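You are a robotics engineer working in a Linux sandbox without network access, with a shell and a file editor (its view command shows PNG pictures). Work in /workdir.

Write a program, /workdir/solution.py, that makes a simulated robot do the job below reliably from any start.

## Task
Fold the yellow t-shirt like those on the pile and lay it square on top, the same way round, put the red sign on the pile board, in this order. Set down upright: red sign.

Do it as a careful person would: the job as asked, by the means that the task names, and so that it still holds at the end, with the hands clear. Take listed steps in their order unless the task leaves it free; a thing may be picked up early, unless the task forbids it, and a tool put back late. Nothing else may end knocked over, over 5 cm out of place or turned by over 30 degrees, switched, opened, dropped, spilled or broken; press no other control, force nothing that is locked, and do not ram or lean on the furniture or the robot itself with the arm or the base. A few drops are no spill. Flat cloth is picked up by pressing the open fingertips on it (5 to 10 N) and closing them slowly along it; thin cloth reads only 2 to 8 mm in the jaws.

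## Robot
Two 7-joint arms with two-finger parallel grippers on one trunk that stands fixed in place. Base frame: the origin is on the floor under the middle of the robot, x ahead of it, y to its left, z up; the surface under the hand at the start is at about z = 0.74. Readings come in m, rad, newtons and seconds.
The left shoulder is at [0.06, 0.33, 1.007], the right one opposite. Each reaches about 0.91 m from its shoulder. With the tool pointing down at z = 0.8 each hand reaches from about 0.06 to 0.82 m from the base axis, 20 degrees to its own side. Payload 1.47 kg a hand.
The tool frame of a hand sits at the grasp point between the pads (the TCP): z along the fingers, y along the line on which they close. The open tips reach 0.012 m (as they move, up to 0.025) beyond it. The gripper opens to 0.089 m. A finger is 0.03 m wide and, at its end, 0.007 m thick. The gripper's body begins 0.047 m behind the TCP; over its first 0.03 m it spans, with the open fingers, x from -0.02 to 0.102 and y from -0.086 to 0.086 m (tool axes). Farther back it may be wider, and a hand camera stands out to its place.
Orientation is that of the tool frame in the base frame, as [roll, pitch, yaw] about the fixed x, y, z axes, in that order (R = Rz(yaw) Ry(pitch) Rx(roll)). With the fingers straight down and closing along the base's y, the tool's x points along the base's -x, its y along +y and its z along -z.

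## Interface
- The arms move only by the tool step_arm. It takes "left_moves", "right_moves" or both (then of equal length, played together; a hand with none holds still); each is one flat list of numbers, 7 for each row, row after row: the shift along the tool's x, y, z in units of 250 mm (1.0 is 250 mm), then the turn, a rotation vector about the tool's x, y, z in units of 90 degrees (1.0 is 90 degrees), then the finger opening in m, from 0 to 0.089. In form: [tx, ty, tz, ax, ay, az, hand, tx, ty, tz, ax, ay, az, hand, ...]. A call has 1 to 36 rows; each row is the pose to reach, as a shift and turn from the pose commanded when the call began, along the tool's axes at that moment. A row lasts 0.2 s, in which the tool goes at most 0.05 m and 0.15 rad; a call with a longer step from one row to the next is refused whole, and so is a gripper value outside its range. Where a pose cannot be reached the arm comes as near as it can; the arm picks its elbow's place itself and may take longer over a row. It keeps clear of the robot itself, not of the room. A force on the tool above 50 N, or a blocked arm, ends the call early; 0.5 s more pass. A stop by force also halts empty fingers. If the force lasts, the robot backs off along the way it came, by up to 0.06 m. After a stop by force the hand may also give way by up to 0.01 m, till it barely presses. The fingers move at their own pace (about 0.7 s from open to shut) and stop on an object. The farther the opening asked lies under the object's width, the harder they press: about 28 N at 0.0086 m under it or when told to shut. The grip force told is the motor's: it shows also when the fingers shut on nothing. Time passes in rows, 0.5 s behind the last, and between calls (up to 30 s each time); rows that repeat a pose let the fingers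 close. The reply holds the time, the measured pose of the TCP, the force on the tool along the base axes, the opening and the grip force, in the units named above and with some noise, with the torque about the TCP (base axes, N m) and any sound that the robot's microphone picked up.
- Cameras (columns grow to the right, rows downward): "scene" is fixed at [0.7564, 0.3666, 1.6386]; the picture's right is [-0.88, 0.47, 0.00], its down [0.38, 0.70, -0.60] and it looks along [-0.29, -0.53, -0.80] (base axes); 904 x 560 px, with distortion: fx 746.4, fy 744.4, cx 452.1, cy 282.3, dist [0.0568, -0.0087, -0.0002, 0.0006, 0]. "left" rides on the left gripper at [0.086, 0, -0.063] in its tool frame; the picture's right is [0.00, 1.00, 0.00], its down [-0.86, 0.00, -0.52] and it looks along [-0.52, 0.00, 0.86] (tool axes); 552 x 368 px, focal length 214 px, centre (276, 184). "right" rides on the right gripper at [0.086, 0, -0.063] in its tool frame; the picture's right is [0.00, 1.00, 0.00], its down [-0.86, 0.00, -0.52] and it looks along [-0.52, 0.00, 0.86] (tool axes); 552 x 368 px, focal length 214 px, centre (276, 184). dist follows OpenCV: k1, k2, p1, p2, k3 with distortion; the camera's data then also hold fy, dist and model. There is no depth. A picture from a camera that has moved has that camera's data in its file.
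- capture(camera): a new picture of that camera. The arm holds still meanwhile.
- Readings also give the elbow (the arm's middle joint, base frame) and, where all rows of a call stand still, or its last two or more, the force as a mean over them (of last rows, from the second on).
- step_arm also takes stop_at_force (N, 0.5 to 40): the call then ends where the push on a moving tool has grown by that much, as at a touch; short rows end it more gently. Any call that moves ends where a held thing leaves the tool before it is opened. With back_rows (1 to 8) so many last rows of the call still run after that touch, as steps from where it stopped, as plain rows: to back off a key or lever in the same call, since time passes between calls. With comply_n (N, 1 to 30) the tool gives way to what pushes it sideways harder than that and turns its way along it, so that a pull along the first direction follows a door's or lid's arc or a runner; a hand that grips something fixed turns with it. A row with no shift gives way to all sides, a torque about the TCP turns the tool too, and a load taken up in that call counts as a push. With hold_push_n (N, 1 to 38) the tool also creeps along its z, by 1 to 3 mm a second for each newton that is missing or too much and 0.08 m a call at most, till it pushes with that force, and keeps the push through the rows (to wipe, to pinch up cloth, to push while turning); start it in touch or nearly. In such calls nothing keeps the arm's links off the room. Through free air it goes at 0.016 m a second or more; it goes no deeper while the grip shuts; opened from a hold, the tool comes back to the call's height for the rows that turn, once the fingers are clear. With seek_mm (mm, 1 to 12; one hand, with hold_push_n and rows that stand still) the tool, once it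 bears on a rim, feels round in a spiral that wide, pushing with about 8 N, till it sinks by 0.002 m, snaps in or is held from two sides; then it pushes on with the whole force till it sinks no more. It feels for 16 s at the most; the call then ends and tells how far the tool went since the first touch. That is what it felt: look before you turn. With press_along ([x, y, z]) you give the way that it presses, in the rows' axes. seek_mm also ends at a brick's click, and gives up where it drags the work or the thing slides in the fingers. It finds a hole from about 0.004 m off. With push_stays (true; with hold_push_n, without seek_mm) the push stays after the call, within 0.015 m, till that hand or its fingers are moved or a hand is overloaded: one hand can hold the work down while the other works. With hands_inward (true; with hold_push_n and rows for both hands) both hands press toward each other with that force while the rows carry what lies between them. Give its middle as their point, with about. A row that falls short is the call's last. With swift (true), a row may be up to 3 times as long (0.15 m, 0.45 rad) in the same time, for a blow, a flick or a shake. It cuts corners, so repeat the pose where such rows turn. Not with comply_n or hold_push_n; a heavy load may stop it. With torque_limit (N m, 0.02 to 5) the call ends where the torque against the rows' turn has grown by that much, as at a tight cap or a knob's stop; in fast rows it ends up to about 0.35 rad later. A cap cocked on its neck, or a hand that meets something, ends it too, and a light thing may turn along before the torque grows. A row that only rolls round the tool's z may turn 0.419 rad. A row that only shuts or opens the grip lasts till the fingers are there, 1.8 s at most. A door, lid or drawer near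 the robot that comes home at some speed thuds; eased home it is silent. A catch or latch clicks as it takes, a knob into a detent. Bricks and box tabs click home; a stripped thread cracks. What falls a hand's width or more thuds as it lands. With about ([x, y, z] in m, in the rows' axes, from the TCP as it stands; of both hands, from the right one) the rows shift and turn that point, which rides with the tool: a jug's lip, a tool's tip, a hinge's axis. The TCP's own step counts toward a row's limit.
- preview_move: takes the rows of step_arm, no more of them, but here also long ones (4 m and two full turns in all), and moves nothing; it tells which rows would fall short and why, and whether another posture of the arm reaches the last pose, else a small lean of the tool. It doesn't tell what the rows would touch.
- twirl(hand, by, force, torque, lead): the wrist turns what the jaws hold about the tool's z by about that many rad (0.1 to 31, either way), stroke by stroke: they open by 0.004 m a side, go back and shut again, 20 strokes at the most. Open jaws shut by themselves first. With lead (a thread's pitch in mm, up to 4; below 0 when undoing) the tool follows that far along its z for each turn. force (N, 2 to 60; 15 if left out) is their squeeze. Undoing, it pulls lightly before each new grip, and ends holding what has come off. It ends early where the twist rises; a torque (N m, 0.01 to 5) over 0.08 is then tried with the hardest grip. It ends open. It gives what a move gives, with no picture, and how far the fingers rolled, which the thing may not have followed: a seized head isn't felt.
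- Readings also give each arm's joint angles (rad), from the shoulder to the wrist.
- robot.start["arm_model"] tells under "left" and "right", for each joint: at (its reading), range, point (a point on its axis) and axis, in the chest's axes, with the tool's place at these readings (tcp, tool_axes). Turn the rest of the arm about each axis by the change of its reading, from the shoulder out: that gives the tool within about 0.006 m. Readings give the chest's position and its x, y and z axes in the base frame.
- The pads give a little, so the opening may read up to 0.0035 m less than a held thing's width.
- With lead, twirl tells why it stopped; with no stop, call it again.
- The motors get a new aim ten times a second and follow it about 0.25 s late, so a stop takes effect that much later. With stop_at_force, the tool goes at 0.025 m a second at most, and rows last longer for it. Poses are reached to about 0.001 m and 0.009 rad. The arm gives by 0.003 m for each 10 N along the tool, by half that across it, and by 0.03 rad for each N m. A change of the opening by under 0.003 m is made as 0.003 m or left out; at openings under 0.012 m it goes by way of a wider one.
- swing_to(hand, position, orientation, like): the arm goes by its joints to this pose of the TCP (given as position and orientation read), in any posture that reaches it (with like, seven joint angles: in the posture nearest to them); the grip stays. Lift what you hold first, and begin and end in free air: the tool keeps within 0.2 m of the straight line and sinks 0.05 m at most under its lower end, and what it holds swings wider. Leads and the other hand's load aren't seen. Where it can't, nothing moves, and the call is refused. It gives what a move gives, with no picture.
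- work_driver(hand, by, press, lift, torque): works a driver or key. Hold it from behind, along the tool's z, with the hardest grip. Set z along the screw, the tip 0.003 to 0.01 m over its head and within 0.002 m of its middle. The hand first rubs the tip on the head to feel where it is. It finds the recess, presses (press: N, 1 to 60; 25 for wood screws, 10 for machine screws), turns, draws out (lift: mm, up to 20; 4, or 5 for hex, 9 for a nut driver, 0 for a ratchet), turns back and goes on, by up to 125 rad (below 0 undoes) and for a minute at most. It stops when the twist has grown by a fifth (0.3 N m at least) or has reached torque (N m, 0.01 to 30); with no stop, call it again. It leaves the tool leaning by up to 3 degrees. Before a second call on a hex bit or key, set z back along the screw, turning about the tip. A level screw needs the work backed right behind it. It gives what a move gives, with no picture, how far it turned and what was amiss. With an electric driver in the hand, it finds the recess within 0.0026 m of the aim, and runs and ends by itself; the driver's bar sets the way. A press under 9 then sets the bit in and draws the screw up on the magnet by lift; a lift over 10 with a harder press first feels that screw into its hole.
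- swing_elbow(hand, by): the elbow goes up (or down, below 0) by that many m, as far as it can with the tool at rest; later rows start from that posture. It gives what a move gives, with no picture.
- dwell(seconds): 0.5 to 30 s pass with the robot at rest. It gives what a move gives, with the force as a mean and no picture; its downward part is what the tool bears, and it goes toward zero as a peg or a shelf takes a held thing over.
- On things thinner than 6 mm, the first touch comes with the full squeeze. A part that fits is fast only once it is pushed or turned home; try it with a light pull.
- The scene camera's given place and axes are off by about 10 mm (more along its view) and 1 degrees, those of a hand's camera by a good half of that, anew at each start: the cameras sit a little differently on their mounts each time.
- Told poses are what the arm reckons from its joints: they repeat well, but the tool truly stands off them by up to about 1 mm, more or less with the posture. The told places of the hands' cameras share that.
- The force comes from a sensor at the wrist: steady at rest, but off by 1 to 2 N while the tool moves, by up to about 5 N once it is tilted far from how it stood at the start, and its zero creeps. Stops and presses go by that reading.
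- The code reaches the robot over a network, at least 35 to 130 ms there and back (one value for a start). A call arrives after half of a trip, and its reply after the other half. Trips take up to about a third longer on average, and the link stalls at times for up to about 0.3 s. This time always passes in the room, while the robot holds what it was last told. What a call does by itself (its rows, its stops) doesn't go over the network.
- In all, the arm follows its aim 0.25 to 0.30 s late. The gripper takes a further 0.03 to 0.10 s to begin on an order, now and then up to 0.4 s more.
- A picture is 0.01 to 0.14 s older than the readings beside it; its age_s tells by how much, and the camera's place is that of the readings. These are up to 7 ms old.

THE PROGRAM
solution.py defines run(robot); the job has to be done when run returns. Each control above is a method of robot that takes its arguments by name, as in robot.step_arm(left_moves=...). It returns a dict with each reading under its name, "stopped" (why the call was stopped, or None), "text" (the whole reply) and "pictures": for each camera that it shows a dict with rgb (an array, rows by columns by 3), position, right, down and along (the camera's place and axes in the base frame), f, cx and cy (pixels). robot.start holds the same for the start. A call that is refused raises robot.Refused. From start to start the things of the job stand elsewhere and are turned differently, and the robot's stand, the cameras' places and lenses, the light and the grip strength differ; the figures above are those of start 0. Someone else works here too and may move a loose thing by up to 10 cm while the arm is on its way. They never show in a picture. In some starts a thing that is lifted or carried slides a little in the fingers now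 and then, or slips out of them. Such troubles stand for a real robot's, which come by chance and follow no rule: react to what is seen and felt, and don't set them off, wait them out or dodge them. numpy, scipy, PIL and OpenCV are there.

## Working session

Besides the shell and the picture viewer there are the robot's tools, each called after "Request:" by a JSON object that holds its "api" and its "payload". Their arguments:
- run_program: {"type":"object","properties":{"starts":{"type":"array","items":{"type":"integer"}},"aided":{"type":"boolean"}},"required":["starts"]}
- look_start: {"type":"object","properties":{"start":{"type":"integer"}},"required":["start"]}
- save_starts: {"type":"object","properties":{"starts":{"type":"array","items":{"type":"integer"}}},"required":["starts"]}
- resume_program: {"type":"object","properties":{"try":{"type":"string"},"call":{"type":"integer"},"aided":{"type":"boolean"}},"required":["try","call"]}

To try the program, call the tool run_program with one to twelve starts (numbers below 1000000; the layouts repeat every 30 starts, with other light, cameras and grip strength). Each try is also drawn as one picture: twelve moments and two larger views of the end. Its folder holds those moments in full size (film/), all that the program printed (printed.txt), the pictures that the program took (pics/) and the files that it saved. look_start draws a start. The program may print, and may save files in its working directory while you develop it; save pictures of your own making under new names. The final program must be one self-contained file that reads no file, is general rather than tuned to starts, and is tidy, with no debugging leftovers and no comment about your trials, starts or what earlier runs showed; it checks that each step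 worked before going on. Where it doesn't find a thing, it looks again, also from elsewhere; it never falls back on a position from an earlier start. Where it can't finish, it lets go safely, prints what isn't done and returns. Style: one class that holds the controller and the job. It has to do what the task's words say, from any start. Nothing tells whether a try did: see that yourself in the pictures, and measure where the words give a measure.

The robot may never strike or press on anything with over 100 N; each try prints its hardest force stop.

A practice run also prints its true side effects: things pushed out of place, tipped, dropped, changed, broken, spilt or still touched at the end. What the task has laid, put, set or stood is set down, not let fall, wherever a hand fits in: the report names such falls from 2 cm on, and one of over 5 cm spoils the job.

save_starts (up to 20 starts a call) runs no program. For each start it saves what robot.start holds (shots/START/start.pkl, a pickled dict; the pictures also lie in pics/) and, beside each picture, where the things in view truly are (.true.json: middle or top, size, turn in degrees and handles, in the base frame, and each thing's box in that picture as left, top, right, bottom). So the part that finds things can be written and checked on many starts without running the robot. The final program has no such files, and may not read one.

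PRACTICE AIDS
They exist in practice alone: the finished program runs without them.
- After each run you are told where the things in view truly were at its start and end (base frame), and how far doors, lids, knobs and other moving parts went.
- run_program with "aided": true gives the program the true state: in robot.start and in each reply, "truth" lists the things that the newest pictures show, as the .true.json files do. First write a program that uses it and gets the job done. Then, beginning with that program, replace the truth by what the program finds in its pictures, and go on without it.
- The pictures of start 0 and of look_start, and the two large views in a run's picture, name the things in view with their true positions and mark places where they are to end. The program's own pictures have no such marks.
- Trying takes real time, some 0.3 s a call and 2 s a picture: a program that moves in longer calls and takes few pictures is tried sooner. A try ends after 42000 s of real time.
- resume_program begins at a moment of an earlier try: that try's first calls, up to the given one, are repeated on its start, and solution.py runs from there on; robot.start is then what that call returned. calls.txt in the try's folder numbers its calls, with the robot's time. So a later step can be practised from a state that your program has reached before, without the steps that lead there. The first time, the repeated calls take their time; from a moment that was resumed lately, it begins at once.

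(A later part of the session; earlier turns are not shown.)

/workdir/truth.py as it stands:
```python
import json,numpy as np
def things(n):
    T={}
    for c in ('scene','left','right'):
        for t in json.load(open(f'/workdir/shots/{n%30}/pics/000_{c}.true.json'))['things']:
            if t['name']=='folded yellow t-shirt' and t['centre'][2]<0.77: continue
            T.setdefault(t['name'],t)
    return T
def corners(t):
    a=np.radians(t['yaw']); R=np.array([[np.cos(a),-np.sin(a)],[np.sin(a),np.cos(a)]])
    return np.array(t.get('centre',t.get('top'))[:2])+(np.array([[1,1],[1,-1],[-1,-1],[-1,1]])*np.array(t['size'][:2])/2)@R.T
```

```bash
cd /workdir; ls; wc -l final.py /tmp/before.py; cat mock2.py; sed -n 1,400p final.py
```

```text
__pycache__
a.py
b.py
base.py
build.sh
dev.py
dev_full.py
dev_log.py
dev_sign.py
e.py
fin.py
final.py
flat.py
hem.py
kin.py
lib.py
meas.py
mock.py
mock2.py
mock3.py
off.py
pf.py
pics
piles.py
q.py
runs
shots
show.py
sm.py
solution.py
src
start0
starts.py
strip.py
tools.py
tr.py
truth.py
v
view.py
  1099 final.py
  1039 /tmp/before.py
  2138 total
"""Dry run with synthetic masks: reach, clearance, row limits."""
import sys,os,inspect,numpy as np,runpy
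os.chdir('/tmp'); sys.path.insert(0,'/workdir')
from mock import Mock
from truth import things,corners
from scipy.spatial.transform import Rotation as Rot
G=runpy.run_path('/workdir/solution.py'); globals().update({k:v for k,v in G.items() if not k.startswith("__") and k!="print"})
class M(Mock):
    def step_arm(s,**kw):
        if kw.get('stop_at_force')==2.5:
            for h in HANDS: kw[h+'_moves']=kw[h+'_moves'][:21]
        r=super().step_arm(**kw)
        for h in HANDS:
            if s.r[h+'_width']==0: s.r[h+'_width']=0.026 if any(f.function=='take_sign' for f in inspect.stack(0)) else 0.003
        return s.reply()
def make(n):
    T=things(n); c=np.array(T['yellow t-shirt']['centre'][:2])
    class D(Dev):
        worst=(9,''); far=(0,''); k=0
        def survey(s):
            for h in HANDS: s.swing_home(h)
            s.edge=min((0.275,0.325,0.375),key=lambda v:abs(v-(c[0]-0.24))); s.lane=c[1]-0.03; s.blocked=np.zeros(GRID.shape[:2],bool); s.room=np.ones(GRID.shape[:2])
            p=T['folded yellow t-shirt']; a=np.radians(p['yaw']+90); s.pile=(np.array(p['centre'][:2]),np.array([np.cos(a),np.sin(a)]),np.array([.217,.181])); s.sign=np.array(T['red sign']['centre'][:2]); s.chest=s.pile[0]
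        def snap(s,h): return None
        def measure_pile(s): s.over_pile()
        def colours(s,*a):
            z=np.zeros(GRID.shape[:2],bool); return dict(seen=~z,green=~s.polygon(corners(T['pile board'])),yellow=s.on_pile(0),red=z)
        def map_room(s,*a): pass
        def look(s,*a): return super().look(*a)[0],getattr(s,'j',0)==2 and n%2==0
        def see_sign(s): return s.sign,np.array([0,1.]),(.06,.026)
        def pile_top(s,h): s.over_pile(); return s.on_pile(0),s.chest
        def move_sign(s,spot,axis):
            super().move_sign(spot,axis); s.sign=spot; return True
        def find_shirt(s,v,*a):
            f=[x.function for x in inspect.stack(0)]; e,l=s.edge,s.lane; flat=np.array([e,l,0.05*(n%3-1)])
            if 'take_lowest' in f: return s.polygon(np.array([[e+.05,l-.05],[e+.05,l+.05],[e+.36,l-0.02]]))
            if not {'fold_side','fold_half','take_by_crease'}&set(f):
                s.j=getattr(s,'j',0)+1
                if s.j==1: return np.linalg.norm(GRID-c,axis=2)<0.11
                if s.j==2: return s.polygon(s.shirt_outline([(0.05,.24),(.13,.162),(.36,.162)],flat))
                if s.j==3:
                    side=1 if n%2 else -1; cuff,hem=np.array(CUFF)*[1,side],np.array(HEM)*[1,-side]; a=-side*np.pi/2-np.arctan2(*(cuff-hem)[::-1]); m=Rot.from_euler('z',a).apply([*(cuff+hem)/2,0])[:2]
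                    return s.polygon(s.shirt_outline(OUTLINE,np.array([s.laid_at-m[0],l-m[1],a])))&(GRID[...,0]>s.laid_at)
                if s.j==4: return s.polygon(s.shirt_outline(OUTLINE[:-2]+[(.183,.14),(.435,.14)],flat))
                return s.polygon(s.shirt_outline(OUTLINE,flat))
            if 'fold_side' in f:
                s.k+=1
                if s.k%3: return s.polygon(s.shirt_outline(OUTLINE if n%2 else TRUNK,flat))
            if 'fold_side' in f or 'fold_half' in f: return s.polygon(s.shirt_outline([(0,.092),(.435,.06)],flat))
            if 'take_by_crease' in f: return s.polygon(s.shirt_outline([(0,.092),(.229,.092)],flat))
            return s.polygon(s.shirt_outline(TRUNK,flat))
        def plan(s,steps):
            rows=super().plan(steps); who='/'.join(x.function for x in inspect.stack(0)[2:5])
            for r in rows:
                s.worst=min(s.worst,(round(s.clearance(r),3),who))
                for h in HANDS:
                    tcp,turn=s.tool(h,r[h]); al=turn.apply([0,0,1]); arm=tcp-SHOULDER[h]
                    s.far=max(s.far,(round(np.linalg.norm(arm-0.247*al-0.076*s.unit(arm-(arm@al)*al)),3),who))
            return rows
    return D
for n in map(int,sys.argv[1:]):
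    m=M(n); b=make(n)(Spy(m))
    try: job(b,n); e=''
    except RuntimeError as x: e=str(x)+' '+'/'.join(f.name for f in __import__('traceback').extract_tb(x.__traceback__)[2:])
    print(n,round(m.t),*b.worst,*b.far,e)
print({l for l in open('/tmp/log.txt') if 'TROUBLE' in l or 'NOTE St' in l or 'NOTE Not' in l})
"""Fold the loose t-shirt, lay it on the pile and stand the red sign on the pile board.

The shirt is hung from its lowest corners until two opposite ones are in the hands, then taken
by its shoulders and laid flat, face down. Its sides are folded in and its hem up. Lifted by
that last crease and laid onto the pile, it comes to lie face up. Every step is judged in
pictures from the hand cameras, and done again if it went wrong.
"""

import itertools

import cv2
import numpy as np
from scipy.optimize import least_squares, minimize
from scipy.spatial.transform import Rotation

# The robot.
LEFT, RIGHT = HANDS = ("left", "right")
SIDE = {LEFT: 1, RIGHT: -1}
SHOULDER = {hand: np.array([0.06, SIDE[hand] * 0.33, 1.007]) for hand in HANDS}
POSTURE = [0.1, -0.3, 0.0, 1.8, 0.0, 1.0, -1.4]  # elbow up, wrist in mid range
TIP = 0.025  # from the TCP to the fingertips
WIDE = 0.089  # the open jaws
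FIRM_PINCH = 0.0014  # less cloth than this in the jaws doesn't bear a pull
KEEP = np.nan  # in a pose: this part stays as it is
# Balls (x, y, z, radius) that enclose a hand, in tool axes.
HULL = np.array([
    [0, 0.02, 0.005, 0.016], [0, -0.02, 0.005, 0.016], [0, 0.04, -0.035, 0.025],
    [0, -0.04, -0.035, 0.025], [0.075, 0, -0.075, 0.035], [0, 0, -0.1, 0.055],
    [0, 0, -0.16, 0.055], [0, 0, -0.23, 0.055],
])
# Where both hands take their first pictures: x, y to their own side, z, yaw, lean ahead and inward.
SURVEY = [
    (0.48, 0.18, 1.0, 30, -10, 10), (0.55, 0.25, 1.03, 90, 10, 30), (0.52, 0.17, 1.0, 200, 25, 0),
    (0.56, 0.15, 0.98, 270, 10, -5), (0.55, 0.36, 1.03, 130, 5, 15),
]

# The table and what stands on it.
TABLE = 0.74
TABLE_COLOUR = np.array([104, 130, 115])
PILE_TOP = TABLE + 0.05
SIGN_THICK = 0.0315  # seen from above, the sign is thinner than this while it stands
# Top views are maps of the table: columns run along x, rows along y.
CELL = 0.002
ORIGIN = np.array([0.1, -0.8])
GRID = ORIGIN + CELL * np.dstack(np.meshgrid(np.arange(450), np.arange(750)))
X, Y = GRID[..., 0], GRID[..., 1]

# Half the outline of the flat shirt: (down from the collar, out from the middle).
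NECK, SEAM, CUFF, CUFF_LOW = (0.012, 0.064), (0.044, 0.137), (0.113, 0.257), (0.2, 0.2)
ARMPIT, HEM = (0.183, 0.156), (0.435, 0.153)
OUTLINE = [(0.018, 0.02), (0.0, 0.054), NECK, SEAM, CUFF, CUFF_LOW, ARMPIT, HEM]
TRUNK = OUTLINE[:4] + [(0.1, 0.19), ARMPIT, HEM]
# How far from the middle the sides are creased, and how far short of the collar the hem ends.
CREASE_AT_SLEEVE, CREASE_AT_HEM, HEM_SHORT = 0.094, {LEFT: 0.062, RIGHT: 0.072}, 0.045

# After so many seconds a passable fold is kept, and the shirt is no longer spread anew.
LAST_REFOLD, LAST_SPREAD = 1400, 2400


class ShirtFolder:
    """Drives both arms through the job.

    A pose is [x, y, z, yaw, lean x, lean y, opening] of the fingertips. The yaw is in degrees
    and mirrored between the hands: at 0 the camera faces the robot, at 90 the other hand.
    The lean tips the fingers from straight down toward +x and +y, in degrees.
    """

    def __init__(self, robot):
        self.robot = robot
        self.troubles = (RuntimeError, robot.Refused)
        self.reading = robot.start
        self.pose = {hand: self.aim((0, 0), 0, 90, (0, 0), WIDE) for hand in HANDS}
        self.mount = {hand: np.zeros(6) for hand in HANDS}  # each camera's shift and turn
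        self.gain = {hand: np.ones(3) for hand in HANDS}  # each camera's colour correction
        self.edge = None  # the x of the table's near edge
        self.lane = None  # the y of the middle of the table's free part
        self.blocked = np.zeros(X.shape, bool)  # the cells on which something stands
        self.room = None  # how much room a finger has in each cell
        self.pile = None  # the pile's middle, the direction of its collars, its length and width
        self.chest = None  # the middle of the print on the pile's top shirt
        self.laid_at = 0  # the x of the line along which the shirt was last let go
        self.note(robot.start)

    # ---- Geometry ----

    @staticmethod
    def aim(xy=(KEEP, KEEP), z=KEEP, yaw=KEEP, lean=(KEEP, KEEP), grip=KEEP):
        """A pose in which whatever is left out stays as it is."""
        return np.array([xy[0], xy[1], z, yaw, lean[0], lean[1], grip], float)

    @staticmethod
    def raised(pose, height):
        return pose + [0, 0, height, 0, 0, 0, 0]

    @staticmethod
    def unit(vector):
        return np.asarray(vector, float) / max(np.linalg.norm(vector), 1e-9)

    @staticmethod
    def across(vector):
        """The vector turned left by a right angle."""
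        return np.array([-vector[1], vector[0]])

    def turned(self, vector, degrees):
        angle = np.radians(degrees)
        return np.cos(angle) * vector + np.sin(angle) * self.across(vector)

    @staticmethod
    def toe(hand, degrees, ahead=0):
        """The lean that tips the fingers toward the other hand."""
        return ahead, -SIDE[hand] * degrees

    @staticmethod
    def yaw_for(hand, closing, near):
        """The yaw nearest to a given one at which the jaws close along a direction."""
        yaw = SIDE[hand] * (np.degrees(np.arctan2(closing[1], closing[0])) - 90)
        return np.clip(near + (yaw - near + 90) % 180 - 90, 0, 305)

    @staticmethod
    def tool(hand, pose):
        """The TCP and the tool's rotation at a pose."""
        lean = Rotation.from_rotvec([pose[5], -pose[4], 0], degrees=True)
        turn = lean * Rotation.from_euler("yz", [180, SIDE[hand] * pose[3]], degrees=True)
        return pose[:3] - turn.apply([0, 0, TIP]), turn

    def reaches(self, hand, pose):
        """Whether the wrist lies within the arm's length at a pose."""
        tcp, turn = self.tool(hand, pose)
        along = turn.apply([0, 0, 1])
        arm = tcp - SHOULDER[hand]
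        wrist = arm - 0.247 * along - 0.076 * self.unit(arm - (arm @ along) * along)
        return np.linalg.norm(wrist) < 0.638

    def within_reach(self, hand, pose):
        """The pose, leant away from the shoulder as far as it takes, or else drawn in."""
        pose = pose.copy()
        arm = pose[:3] - SHOULDER[hand]
        outward = self.unit(arm[:2])
        stretched = outward * (np.degrees(np.arccos(-self.unit(arm)[2])) - 16)
        for _ in range(150):
            if self.reaches(hand, pose):
                break
            if np.linalg.norm(stretched - pose[4:6]) > 2:
                pose[4:6] += 2 * self.unit(stretched - pose[4:6])
            else:
                pose[:2] -= 0.003 * outward
        return pose

    def clearance(self, poses):
        """The gap between the two hands."""
        balls = []
        for hand in HANDS:
            tcp, turn = self.tool(hand, poses[hand])
            balls.append(tcp + turn.apply(HULL[:, :3]))
        apart = np.linalg.norm(balls[0][:, None] - balls[1], axis=2)
        return (apart - HULL[:, 3, None] - HULL[:, 3]).min()

    # ---- Motion ----

    def note(self, reply):
        """Take the hands' poses from a reply; the openings stay as they were ordered."""
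        self.reading = reply
        for hand, pose in self.pose.items():
            turn = Rotation.from_euler("xyz", reply[hand + "_orientation"])
            along = turn.apply([0, 0, 1])
            lean = self.unit(along[:2]) * np.degrees(np.arccos(np.clip(-along[2], -1, 1)))
            upright = Rotation.from_rotvec([-lean[1], lean[0], 0], degrees=True) * turn
            ahead = upright.apply([-1, 0, 0])
            yaw = SIDE[hand] * np.degrees(np.arctan2(ahead[1], ahead[0]))
            pose[:3] = reply[hand + "_position"] + TIP * along
            pose[3] += (yaw - pose[3] + 180) % 360 - 180
            pose[4:6] = lean

    def plan(self, steps):
        """Rows through the steps; a step maps hands to poses and may set "pace" and "rows"."""
        rows = [{hand: pose.copy() for hand, pose in self.pose.items()}]
        for step in steps:
            start, change = rows[-1], {}
            count = step.get("rows", 1)
            for hand in HANDS:
                goal = start[hand]
                if hand in step:
                    goal = self.within_reach(hand, np.where(np.isnan(step[hand]), goal, step[hand]))
                change[hand] = goal - start[hand]
                way = np.linalg.norm(change[hand][:3]) / step.get("pace", 0.045)
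                turn = (abs(change[hand][3]) + np.linalg.norm(change[hand][4:6])) / 8
                count = max(count, int(np.ceil(max(way, turn))))
            for share in np.arange(1, count + 1) / count:
                rows.append({hand: start[hand] + share * change[hand] for hand in HANDS})
        return rows[1:]

    def tool_moves(self, hand, rows):
        """A hand's rows in the form that step_arm takes."""
        tcp, turn = self.tool(hand, self.pose[hand])
        moves = []
        for row in rows:
            to_tcp, to_turn = self.tool(hand, row[hand])
            moves += (turn.inv().apply(to_tcp - tcp) / 0.25).tolist()
            moves += ((turn.inv() * to_turn).as_rotvec() / (np.pi / 2)).tolist()
            moves.append(float(np.clip(row[hand][6], 0, WIDE)))
        return moves

    def move(self, *steps, **options):
        """Move through the steps and tell whether the hands arrived."""
        hands = [hand for hand in HANDS if any(hand in step for step in steps)]
        rows = self.plan(steps)
        if min(map(self.clearance, rows)) < min(0, self.clearance(self.pose) - 0.002):
            raise RuntimeError("the hands would meet")
        for first in range(0, len(rows), 36):
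            part = rows[first:first + 36]
            moves = {hand + "_moves": self.tool_moves(hand, part) for hand in hands}
            reply = self.robot.step_arm(**moves, **options)
            self.pose = {hand: pose.copy() for hand, pose in part[-1].items()}
            self.note(reply)
            short = max(np.linalg.norm(self.pose[hand][:3] - part[-1][hand][:3]) for hand in hands)
            if reply["stopped"] or (short > 0.01 and "hold_push_n" not in options):
                return False
        return True

    def holds(self, hand):
        return self.pose[hand][6] < 0.001 and self.reading[hand + "_width"] > 0.0004

    def carry(self, *steps):
        """Move with something in the hands, which has to stay there."""
        loaded = [hand for hand in HANDS if self.holds(hand)]
        if not self.move(*steps) or not all(map(self.holds, loaded)):
            raise RuntimeError("the load slipped or the arm was stopped")

    def rest(self, hand):
        """Where a hand waits, clear of the work."""
        return self.aim((self.edge + 0.16, self.lane + SIDE[hand] * 0.38), 1.03, 90, (0, 0), WIDE)

    def looking(self, hand, xy, z, toe):
        """A pose from which the hand's camera looks down."""
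        return self.aim(xy, z, 90, self.toe(hand, toe), WIDE)

    def swing_home(self, hand):
        """Bring an arm into its working posture."""
        home = self.aim((0.42, SIDE[hand] * 0.3), 1.08, 90, (0, 0), self.pose[hand][6])
        tcp, turn = self.tool(hand, home)
        reply = self.robot.swing_to(hand=hand, position=tcp.tolist(), like=POSTURE,
                                    orientation=turn.as_euler("xyz").tolist())
        self.pose[hand] = home
        self.note(reply)

    def unwind(self):
        """Swing an empty arm back once its shoulder has crept round toward the end of its range."""
        empty = [hand for hand in HANDS if not self.holds(hand)]
        for hand in empty:
            if abs(self.reading[hand + "_joint angles"][0]) > 0.75:
                self.move({other: self.rest(other) for other in empty})
                self.swing_home(hand)

    # ---- Pictures ----

    def snap(self, hand):
        return dict(self.robot.capture(camera=hand)["pictures"][hand], hand=hand)

    def camera(self, picture, mount=None):
        """Where a picture was taken from, and its axes as columns."""
        mount = self.mount[picture["hand"]] if mount is None else mount
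        axes = np.column_stack([picture["right"], picture["down"], picture["along"]])
        place = picture["position"] + axes @ mount[:3]
        return place, axes @ Rotation.from_rotvec(mount[3:]).as_matrix()

    def top_view(self, picture, height):
        """The picture laid onto a level plane, and the cells that it shows past the fingers."""
        place, axes = self.camera(picture)
        rays = (GRID - place[:2]) @ axes[:2] + (height - place[2]) * axes[2]
        depth = np.maximum(rays[..., 2], 1e-3)
        column = (picture["cx"] - 0.5 + picture["f"] * rays[..., 0] / depth).astype(np.float32)
        row = (picture["cy"] - 0.5 + picture["f"] * rays[..., 1] / depth).astype(np.float32)
        rgb = np.asarray(picture["rgb"], np.uint8)
        aside = np.abs(column - picture["cx"])
        fingers = (row > 200) & (aside > 62) & (aside < row - 60)
        seen = (aside < rgb.shape[1] / 2 - 2) & (row > 1) & (row < 305) & ~fingers
        return cv2.remap(rgb, column, row, cv2.INTER_LINEAR, borderMode=cv2.BORDER_REPLICATE), seen

    def features(self, picture):
        """A picture's marked spots: their rough places, their rays in its axes, and their looks."""
        height = TABLE + 0.03
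        sift = cv2.SIFT_create(contrastThreshold=0.01)
        rgb, seen = self.top_view(picture, height)
        grey = cv2.cvtColor(rgb, cv2.COLOR_RGB2GRAY)
        points = sift.detect(grey, cv2.erode(np.uint8(seen), np.ones((7, 7))))
        points = list({point.pt: point for point in points}.values())
        for point in points:
            point.angle = 0
        points, looks = sift.compute(grey, points)
        spots = ORIGIN + CELL * np.array([point.pt for point in points]).reshape(-1, 2)
        place, axes = self.camera(picture)
        rays = (np.column_stack([spots, np.full(len(spots), height)]) - place) @ axes
        return spots, rays / np.linalg.norm(rays, axis=1, keepdims=True), looks

    def calibrate(self, pictures):
        """Find how the cameras sit on their mounts: rays to the same spot have to cross."""
        spots, rays, looks = zip(*map(self.features, pictures))
        pairs = []
        for a, b in itertools.combinations(range(len(pictures)), 2):
            if min(len(spots[a]), len(spots[b])) < 10:
                continue
            matches = cv2.BFMatcher().knnMatch(looks[a], looks[b], k=2)
            found = [(best.queryIdx, best.trainIdx) for best, other in matches
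                     if best.distance < 0.7 * other.distance]
            i, j = np.array(found, int).reshape(-1, 2).T
            near = np.linalg.norm(spots[a][i] - spots[b][j], axis=1) < 0.08
            pairs.append((a, b, rays[a][i[near]], rays[b][j[near]]))

        def mounts(values):
            return dict(zip(HANDS, values.reshape(2, 6) * ([0.005] * 3 + [0.01] * 3)))

        def misses(values):
            mount = mounts(values)
            cameras = [self.camera(picture, mount[picture["hand"]]) for picture in pictures]
            gaps = [0.3 * values]
            for a, b, rays_a, rays_b in pairs:
                across = np.cross(rays_a @ cameras[a][1].T, rays_b @ cameras[b][1].T)
                across /= np.maximum(np.linalg.norm(across, axis=1, keepdims=True), 0.1)
                gaps.append(across @ (cameras[a][0] - cameras[b][0]) / 0.001)
            return np.concatenate(gaps)

        values = np.zeros(12)
        for scale in (3.0, 0.7):
            values = least_squares(misses, values, loss="cauchy", f_scale=scale).x
        self.mount = mounts(values)

    def balance(self, pictures):
        """Cancel each camera's colour cast by the table top, which is the least red thing there."""
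        middle = (np.abs(X - 0.6) < 0.18) & (np.abs(Y) < 0.5)
        for hand in HANDS:
            views = [self.top_view(shot, TABLE) for shot in pictures if shot["hand"] == hand]
            rgb = np.concatenate([view[seen & middle] for view, seen in views])
            low, high = np.percentile(rgb[:, 0], [15, 55])
            top = rgb[(rgb[:, 0] >= low) & (rgb[:, 0] <= high)]
            self.gain[hand] = TABLE_COLOUR / np.median(top, axis=0)

    def colours(self, pictures, height):
        """Colour masks of a level plane, each cell from the picture that sees it steepest."""
        rgb = np.zeros(X.shape + (3,), np.float32)
        least = np.full(X.shape, np.inf)
        for picture in pictures:
            view, seen = self.top_view(picture, height)
            place = self.camera(picture)[0]
            slant = np.linalg.norm(GRID - place[:2], axis=2) / (place[2] - height)
            steeper = seen & (slant < least)
            rgb[steeper] = view[steeper] * self.gain[picture["hand"]]
            least[steeper] = slant[steeper]
        red, green, blue = np.moveaxis(cv2.GaussianBlur(rgb, (0, 0), 0.7) + 4, 2, 0)
        warmth, yellowness = (red - green) / (red + green), (green - blue) / (green + blue)
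        seen = np.isfinite(least)
        return {
            "seen": seen,
            "yellow": seen & (yellowness > 0.29) & (warmth > -0.09) & (warmth < 0.22),
            "green": seen & (warmth < -0.05) & (yellowness < 0.25) & (green > 30) & (red < 180),
            "red": seen & (warmth > 0.25) & (yellowness < 0.14) & (red > 55),
        }

    # ---- Masks ----

    @staticmethod
    def distance(mask):
        """Each cell's distance from a mask."""
        return CELL * cv2.distanceTransform(np.uint8(~mask), cv2.DIST_L2, 5)

    @staticmethod
    def area(mask):
        return np.count_nonzero(mask) * CELL ** 2

    @staticmethod
    def closed(mask):
        return cv2.morphologyEx(np.uint8(mask), cv2.MORPH_CLOSE, np.ones((5, 5))) > 0

    @staticmethod
    def opened(mask, cells):
        return cv2.morphologyEx(np.uint8(mask), cv2.MORPH_OPEN, np.ones((cells, cells)))

    @staticmethod
    def polygon(corners):
        mask = np.zeros(X.shape, np.uint8)
        cv2.fillPoly(mask, [np.int32(np.round(16 * (corners - ORIGIN) / CELL))], 1, shift=4)
        return mask > 0

    def blobs(self, mask, least_area):
        """A mask's separate parts with their holes filled, the largest first."""
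        rims = cv2.findContours(self.opened(mask, 3), cv2.RETR_EXTERNAL, cv2.CHAIN_APPROX_SIMPLE)[0]
        return [self.polygon(ORIGIN + CELL * rim[:, 0])
                for rim in sorted(rims, key=cv2.contourArea, reverse=True)
                if cv2.contourArea(rim) * CELL ** 2 > least_area]

    def rectangle(self, mask):
        """The middle, the long axis, and the length and width of the rectangle round a mask."""
        middle, size, angle = cv2.minAreaRect(np.float32(GRID[mask]))
        axis = np.array([np.cos(np.radians(angle)), np.sin(np.radians(angle))])
        axis = axis if size[0] > size[1] else self.across(axis)
        return np.array(middle), axis, np.array(sorted(size, reverse=True))

    def local(self, origin, axis):
        """Each cell's place along an axis and to the left of it."""
        return (GRID - origin) @ axis, (GRID - origin) @ self.across(axis)
```

```bash
cd /workdir; sed -n 400,760p final.py
```

```text
    # ---- The table ----

    def look_round(self, back, out):
        """Pictures of the table from both hands, which stand so much farther back and out."""
        pictures = []
        for x, y, z, yaw, ahead, toe in SURVEY:
            self.move({hand: self.aim((x - back, SIDE[hand] * (y + out)), z, yaw,
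                                      self.toe(hand, toe, ahead), WIDE) for hand in HANDS})
            pictures += [self.snap(hand) for hand in HANDS]
        return pictures

    def survey(self):
        """Calibrate the cameras, and find the table's edge, the pile and room to work."""
        for hand in (RIGHT, LEFT):
            self.swing_home(hand)
        pictures = []
        for back, out in ((0, 0), (0.06, 0.12)):
            pictures += self.look_round(back, out)
            self.calibrate(pictures)
            self.balance(pictures)
            view = self.colours(pictures, TABLE)
            top = view["green"][np.abs(Y[:, 0]) < 0.35].mean(axis=0) > 0.4
            self.edge = X[0, top.argmax()]
            yellow = self.blobs(view["yellow"] & (X < self.edge + 0.6), 0.015)
            if top.any() and len(yellow) > 1:
                break
        else:
            raise RuntimeError("the table with its shirts isn't in sight")
        # The pile is the yellow patch that has its board around it, not the table top.
        pile = min(yellow, key=lambda blob: view["green"][self.distance(blob) < 0.02].mean())
        self.pile = self.rectangle(pile)
        self.map_room(view)
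        self.measure_pile()

    def map_room(self, view):
        """Mark what stands on the table, and find the middle of the widest free lane."""
        loose = view["yellow"] & ~self.on_pile(0.03) | view["red"]
        shown = view["seen"] & (self.distance(loose) > 0.015)
        self.blocked[shown] = self.opened(shown & ~view["green"], 4)[shown]
        on_table = self.blocked & (np.abs(X - self.edge - 0.265) < 0.255)
        self.blocked = sum(self.blobs(on_table, 0.004), np.zeros_like(on_table))
        # The pile's board is flat; anything else may be tall and overhang its foot.
        tall = self.blocked & ~self.on_pile(0.15)
        self.room = np.minimum(self.distance(self.blocked) - 0.01, self.distance(tall) - 0.035)
        taken = (self.room[:, X[0] < self.edge + 0.46] < 0).any(axis=1)
        width = self.distance((taken | (np.abs(Y[:, 0]) > 0.45))[:, None])
        self.lane = Y[width.argmax(), 0]

    def room_at(self, point):
        row, column = np.round((point - ORIGIN) / CELL).astype(int)[::-1]
        return self.room[np.clip(row, 0, X.shape[0] - 1), np.clip(column, 0, X.shape[1] - 1)]

    def pile_views(self, height):
        """Colour masks from straight above the pile and then, if more are needed, from near it."""
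        for offset in ([0.04, 0.05], [0.12, 0.0], [0.12, 0.11]):
            self.move({RIGHT: self.looking(RIGHT, self.pile[0] - offset, 0.99, 25)})
            yield self.colours([self.snap(RIGHT)], height)

    def pile_top(self, height):
        """The pile's mask, and the middle of the print that shows on it."""
        around = np.linalg.norm(GRID - self.pile[0], axis=2) < 0.25
        for view in self.pile_views(height):
            for mask in self.blobs(view["yellow"] & around, 0.018)[:1]:
                hull = self.polygon(cv2.convexHull(np.float32(GRID[mask]))[:, 0])
                prints = self.blobs(view["green"] & (self.distance(~hull) > 0.006), 0.0008)
                if prints:
                    return mask, GRID[prints[0]].mean(axis=0)
        raise RuntimeError("no shirt shows its front on the pile")

    def measure_pile(self):
        """Find where the pile is now; its collars lie at the end away from the print."""
        mask, self.chest = self.pile_top(PILE_TOP - 0.01)
        middle, axis, size = self.rectangle(mask)
        self.pile = middle, axis * np.sign(axis @ (middle - self.chest)), size

    def on_pile(self, margin):
        middle, axis, size = self.pile
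        along, aside = self.local(middle, axis)
        return (np.abs(along) < size[0] / 2 + margin) & (np.abs(aside) < size[1] / 2 + margin)

    def find_shirt(self, view, least_area=0.008):
        blobs = self.blobs(self.closed(view["yellow"] & ~self.on_pile(0.025)), least_area)
        return blobs[0] if blobs else None

    def look(self, height=0.004):
        """The shirt's mask from above, and whether the print on its chest shows."""
        for shift in (0, 0.2, -0.2):
            x, y = self.edge + 0.22, self.lane + shift
            self.move({hand: self.looking(hand, (x, y + SIDE[hand] * 0.17), 1.04, 20)
                       for hand in HANDS})
            view = self.colours([self.snap(hand) for hand in HANDS], TABLE + height)
            shirt = self.find_shirt(view)
            if shirt is not None:
                self.map_room(view)
                return shirt, self.area(shirt & view["green"]) > 0.0006
        raise RuntimeError("the shirt isn't in sight")

    # ---- The sign ----

    def see_sign(self):
        """The sign's middle, long axis and size in a new picture of the right hand, or None."""
        red = self.colours([self.snap(RIGHT)], TABLE + 0.022)["red"]
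        blobs = self.blobs(self.closed(red) & (np.abs(X - self.edge - 0.27) < 0.29), 0.0006)
        return self.rectangle(blobs[0]) if blobs else None

    def search_sign(self):
        self.move({RIGHT: self.aim(z=max(self.pose[RIGHT][2], 0.93)), LEFT: self.rest(LEFT)})
        self.unwind()
        for x, y in ((0.12, -0.36), (0.12, -0.58), (0.12, -0.1), (0.32, -0.4), (0.3, -0.05)):
            self.move({RIGHT: self.looking(RIGHT, (self.edge + x, y), 1.0, 15)})
            sign = self.see_sign()
            if sign is not None:
                return sign
        raise RuntimeError("the sign isn't in sight")

    def sign_top(self, picture, middle, axis):
        """Where the fallen sign's top points. Its label is a word, a gap and a figure."""
        along, aside = self.local(middle, axis)
        band = np.abs(aside) < 0.007
        red, green, _ = self.top_view(picture, TABLE + 0.022)[0][band].T + 1.0
        pale = np.array([(green / red)[np.abs(along[band] - place) < 0.002].mean()
                         for place in np.linspace(-0.025, 0.025, 51)])
        label = np.flatnonzero(pale >= (pale.min() + pale.max()) / 2)
        inside = np.linspace(label[0], label[-1], 41)[6:-6].astype(int)
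        return self.across(axis if pale[inside].argmin() > len(inside) / 2 else -axis)

    def grip_sign(self):
        """Go down over the sign, shut the jaws, and tell whether they hold it."""
        if self.move({RIGHT: self.aim(z=TABLE + 0.014)}, stop_at_force=6):
            self.move({RIGHT: self.aim(grip=0), "rows": 2})
            if self.reading["right_width"] > 0.015:
                return True
        self.move({RIGHT: self.aim(grip=WIDE)}, {RIGHT: self.aim(z=TABLE + 0.13)})
        return False

    def set_sign_down(self, opening):
        """Lower the sign till it touches, let go, and lift the hand off."""
        if self.holds(RIGHT):
            self.move({RIGHT: self.aim(z=TABLE + 0.009)}, stop_at_force=4)
        self.move({RIGHT: self.aim(grip=opening), "rows": 2},
                  {RIGHT: self.aim(z=TABLE + 0.1), "pace": 0.025},
                  {RIGHT: self.aim(z=TABLE + 0.15, lean=(0, 0), grip=WIDE)})

    def erect_sign(self, middle, axis):
        """Take the fallen sign by its ends, the camera over its top, and tip it onto its foot."""
        top = self.sign_top(self.snap(RIGHT), middle, axis)
        yaw = np.clip((205 - np.degrees(np.arctan2(top[1], top[0]))) % 360 - 25, 0, 305)
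        self.move({RIGHT: self.aim(middle, TABLE + 0.1, yaw, grip=WIDE)},
                  {RIGHT: self.aim(z=TABLE + 0.05)})
        if self.grip_sign():
            spot = self.edge + 0.06, min(middle[1], -0.35)
            self.move({RIGHT: self.aim(z=TABLE + 0.044)},
                      {RIGHT: self.aim(spot, yaw=90), "pace": 0.015},
                      {RIGHT: self.aim(z=TABLE + 0.05, lean=self.toe(RIGHT, 68))})
            self.set_sign_down(WIDE)

    def take_sign(self):
        """Grip the upright sign across its faces, wherever it is when the hand gets there."""
        sign = None
        for _ in range(12):
            middle, axis, _ = sign or self.search_sign()
            yaw = self.yaw_for(RIGHT, self.across(axis), 100)
            hover = self.aim(middle, TABLE + 0.07, yaw, (0, 0), 0.07)
            self.move({RIGHT: self.raised(hover, 0.06)}, {RIGHT: hover})
            sign = self.see_sign()
            if not sign or np.linalg.norm(sign[0] - middle) > 0.006 or abs(sign[1] @ axis) < 0.99:
                continue
            if sign[2][1] > SIGN_THICK:
                self.erect_sign(*sign[:2])
            elif self.grip_sign():
                return
            sign = None
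        raise RuntimeError("the sign couldn't be picked up")

    def move_sign(self, spot, axis):
        """Carry the sign low over the table to a spot, and tell whether it stands upright there."""
        self.take_sign()
        yaw = self.yaw_for(RIGHT, self.across(axis), 100)
        way = [(self.edge + 0.06, self.pose[RIGHT][1]), (self.edge + 0.06, spot[1]), spot]
        self.move({RIGHT: self.aim(z=TABLE + 0.042)},
                  *({RIGHT: self.aim(xy, yaw=yaw), "pace": 0.015} for xy in way))
        held = self.holds(RIGHT)
        self.set_sign_down(0.045)
        sign = self.see_sign()
        return held and sign and np.linalg.norm(sign[0] - spot) < 0.015 and sign[2][1] < SIGN_THICK

    def park_sign(self):
        """Get the sign out of the way of the sleeves, if there is a free spot for it."""
        free = (self.distance(self.blocked) > 0.07) & (Y < self.lane - 0.44)
        spots = GRID[free & (np.abs(X - self.edge - 0.08) < 0.025)]
        if not len(spots):
            return
        spot = spots[np.linalg.norm(spots - [self.edge + 0.07, self.lane - 0.5], axis=1).argmin()]
        for _ in range(6):
            if self.move_sign(spot, np.array([0, 1])):
                return
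        raise RuntimeError("the sign couldn't be stood aside")

    def board_spot(self):
        """The roomiest spot on the bare part of the board."""
        along, aside = self.local(*self.pile[:2])
        bare = (np.abs(aside) < 0.05) & (along < 0) & ~self.on_pile(0)
        for view in self.pile_views(TABLE + 0.009):
            wood = view["seen"] & ~view["green"] & ~view["red"] & self.on_pile(0.13)
            off_pile = self.distance(view["yellow"]) - 0.02
            for board in self.blobs(wood, 0.04)[:1]:
                room = bare * np.minimum(self.distance(~board), off_pile)
                best = (room - 0.1 * np.abs(aside)).argmax()
                if room.flat[best] > 0.015:
                    return GRID.reshape(-1, 2)[best]
        raise RuntimeError("no room for the sign shows on the board")

    def place_sign(self):
        for _ in range(6):
            if self.move_sign(self.board_spot(), self.across(self.pile[1])):
                return
        raise RuntimeError("the sign doesn't stand on the board")

    # ---- Handling cloth ----

    def pinch_pose(self, hand, point, wanted, tilt, facing):
        """Fingertips on the table at a point, and their closing direction.

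        As the reach demands, the hand is tilted about its closing line, and then turned.
        """
        for turn in (0, 15, -15, 30, -30, 45, -45, 60, -60):
            closing = self.turned(wanted, turn)
            ahead = self.across(closing)
            ahead *= np.sign(ahead @ (point - SHOULDER[hand][:2]))
            for degrees in range(tilt, 50, 4):
                sine = np.sin(np.radians(degrees))
                pose = self.aim(point + 0.02 * sine * ahead, TABLE + 0.015 * sine,
                                self.yaw_for(hand, closing, facing), degrees * ahead, 0)
                if self.reaches(hand, pose + [*(0.02 * closing), 0.03, 0, 0, 0, 0]):
                    return pose, closing
        raise RuntimeError("the cloth lies out of reach")

    def pinch(self, spots, opening=0.04, sweep=True, tilt=0, facing=130, height=0.003):
        """Pinch up cloth that lies so high, and tell whether every hand has a firm hold.

        spots maps hands to a point and the closing direction. With sweep, one finger stays on the
        point and the other comes in from that direction, so that an edge is taken without a pull
        at the rest.
        """
        shut, start = {}, {}
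        for hand, (point, closing) in spots.items():
            shut[hand], closing = self.pinch_pose(hand, point, closing, tilt, facing)
            middle = point + sweep * closing * opening / 2
            tips = middle + closing * opening / 2, middle - closing * opening / 2
            if TABLE + height < PILE_TOP and min(map(self.room_at, tips)) <= 0:
                raise RuntimeError("there is no room for the fingers")
            start[hand] = shut[hand] + [*(middle - point), height + 0.002, 0, 0, 0, opening]

        def above(lift):
            return {hand: self.raised(start[hand], lift) for hand in spots}

        self.unwind()
        idle = {hand: self.rest(hand) for hand in HANDS if not (hand in spots or self.holds(hand))}
        for hand, pose in idle.items():
            pose[1] = SIDE[hand] * max(SIDE[hand] * pose[1], SIDE[hand] * middle[1] + 0.32)
        if not self.move(idle | above(0.12), above(0.06)):
            raise RuntimeError("the hand was stopped on its way down")
        self.move(start, stop_at_force=8)
        if any(self.pose[hand][2] > start[hand][2] + 0.018 for hand in spots):
            self.move(above(0.12))
            return False
        closed = {hand: self.aim(shut[hand][:2], grip=0) for hand in spots}
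        self.move({hand: self.aim() for hand in spots} | {"rows": 3}, closed | {"rows": 5}, closed,
                  hold_push_n=float(7 / np.cos(np.radians(tilt))))
        if min(self.reading[hand + "_width"] for hand in spots) > FIRM_PINCH:
            return True
        self.let_go({hand: np.zeros(2) for hand in spots})
        return False

    def let_go(self, strokes):
        """Open the hands, stroke the pinched edge down flat, and lift them off."""
        ends = {hand: self.pose[hand][:2] + stroke for hand, stroke in strokes.items()}
        self.move({hand: self.aim(grip=0.022) for hand in ends},
                  {hand: self.aim(end, grip=0.03) for hand, end in ends.items()} | {"pace": 0.02},
                  {hand: self.aim(z=self.pose[hand][2] + 0.12) for hand in ends})

    def abreast(self, x, z, span, ahead, aside=0):
        """Poses that hold a line square across the lane."""
        return {hand: self.aim((x, self.lane + aside + SIDE[hand] * span / 2), z, 90,
                               self.toe(hand, 25, ahead)) for hand in HANDS}

    def stretch(self, x, z, span, most, force):
        """Lift what both hands hold, and draw them apart until it is taut; give their distance."""
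        self.carry({hand: self.aim(z=max(self.pose[hand][2], TABLE + 0.1)) for hand in HANDS},
                   self.abreast(x, z, span, 20))
        if abs(self.reading["left_ft_force"][1] - self.reading["right_ft_force"][1]) < force:
            self.move(self.abreast(x, z, most, 20) | {"pace": 0.01}, stop_at_force=force)
        if not all(map(self.holds, HANDS)):
            raise RuntimeError("the shirt slipped")
        return self.pose[LEFT][1] - self.pose[RIGHT][1]

    def lay_down(self, span, drop, end, aside=0):
        """Lay what hangs between the hands onto the table, drawing it toward the robot."""
        far = min(end + drop + 0.08, self.edge + 0.46)
        self.carry(self.abreast(far, TABLE + drop + 0.06, span, 45, aside) | {"pace": 0.03},
                   self.abreast(far, TABLE + drop + 0.05, span, 45, aside) | {"rows": 2},
                   self.abreast(end + 0.065, TABLE + 0.07, span, 5, aside) | {"pace": 0.04},
                   self.abreast(end, TABLE + 0.02, span, 0, aside) | {"pace": 0.03})
        self.let_go({hand: np.array([-0.04, 0]) for hand in HANDS})
        self.laid_at = end

    def put_down(self):
        """Leave the shirt lying in the lane, with both hands open above it."""
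        loaded = [hand for hand in HANDS if self.holds(hand)][:1]
        for hand in HANDS:
            if hand not in loaded:
                self.move({hand: self.aim(grip=max(self.pose[hand][6], 0.03))},
                          {hand: self.aim(z=max(self.pose[hand][2], 0.92))},
                          {hand: self.rest(hand)})
        self.unwind()
        for hand in loaded:
            self.move({hand: self.aim(z=max(self.pose[hand][2], 1.05))},
                      {hand: self.aim((self.edge + 0.34, self.lane), 1.2, 90, (30, 0))},
                      {hand: self.aim((self.edge + 0.16, self.lane), TABLE + 0.05, lean=(0, 0))})
            self.let_go({hand: np.zeros(2)})
            self.move({hand: self.rest(hand)})

    def pinch_corner(self, hand, shirt, direction):
        """Pinch the shirt's farthest point in a direction."""
        free = (self.room > 0.02) & (X > self.edge + 0.03)
        points = GRID[shirt & free & (np.linalg.norm(GRID - SHOULDER[hand][:2], axis=2) < 0.845)]
        if not len(points):
            raise RuntimeError("the shirt doesn't lie free on the table")
        reach = points @ direction
        end = points[reach > reach.max() - 0.003].mean(axis=0)
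        outward = self.unit(end - points[np.linalg.norm(points - end, axis=1) < 0.04].mean(axis=0))
        ahead = self.unit(outward + 2 * self.unit(end - SHOULDER[hand][:2]))
        return self.pinch({hand: (end - 0.016 * outward, self.across(ahead))}, 0.045, sweep=False)

    def take_lowest(self, holder, height):
        """Let the shirt hang from one hand, lay out its tail, and pinch the tip with the other."""
        hand = RIGHT if holder == LEFT else LEFT
        hanging = self.aim((self.edge + 0.36, self.lane), 1.28, 110, self.toe(holder, 10, 55))
        trailing = self.aim((self.edge / 2 + 0.16, self.lane + SIDE[holder] * 0.11), TABLE + height,
                            lean=self.toe(holder, 20))
        self.carry({holder: self.aim(z=self.pose[holder][2] + 0.09), hand: self.rest(hand)},
                   {holder: hanging}, {holder: trailing})
        for x in (0.25, 0.28, 0.31):
            viewpoint = self.edge + x, self.lane + SIDE[hand] * 0.15
            self.move({hand: self.looking(hand, viewpoint, 1.0, 20)})
            shirt = self.find_shirt(self.colours([self.snap(hand)], TABLE + 0.004), 0.002)
            if shirt is not None and self.pinch_corner(hand, shirt, [0.95, SIDE[hand] * 0.3]):
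                return
        raise RuntimeError("the shirt's lowest corner couldn't be pinched")

    # ---- Spreading ----

    def shirt_outline(self, half, place):
        """An outline laid with its collar at (x, y) and its length at an angle."""
        points = np.array(half + [(down, -out) for down, out in half[::-1]])
        axis = np.array([np.cos(place[2]), np.sin(place[2])])
        return place[:2] + points @ np.array([axis, self.across(axis)])

    @staticmethod
    def fit(mismatch, guess):
```

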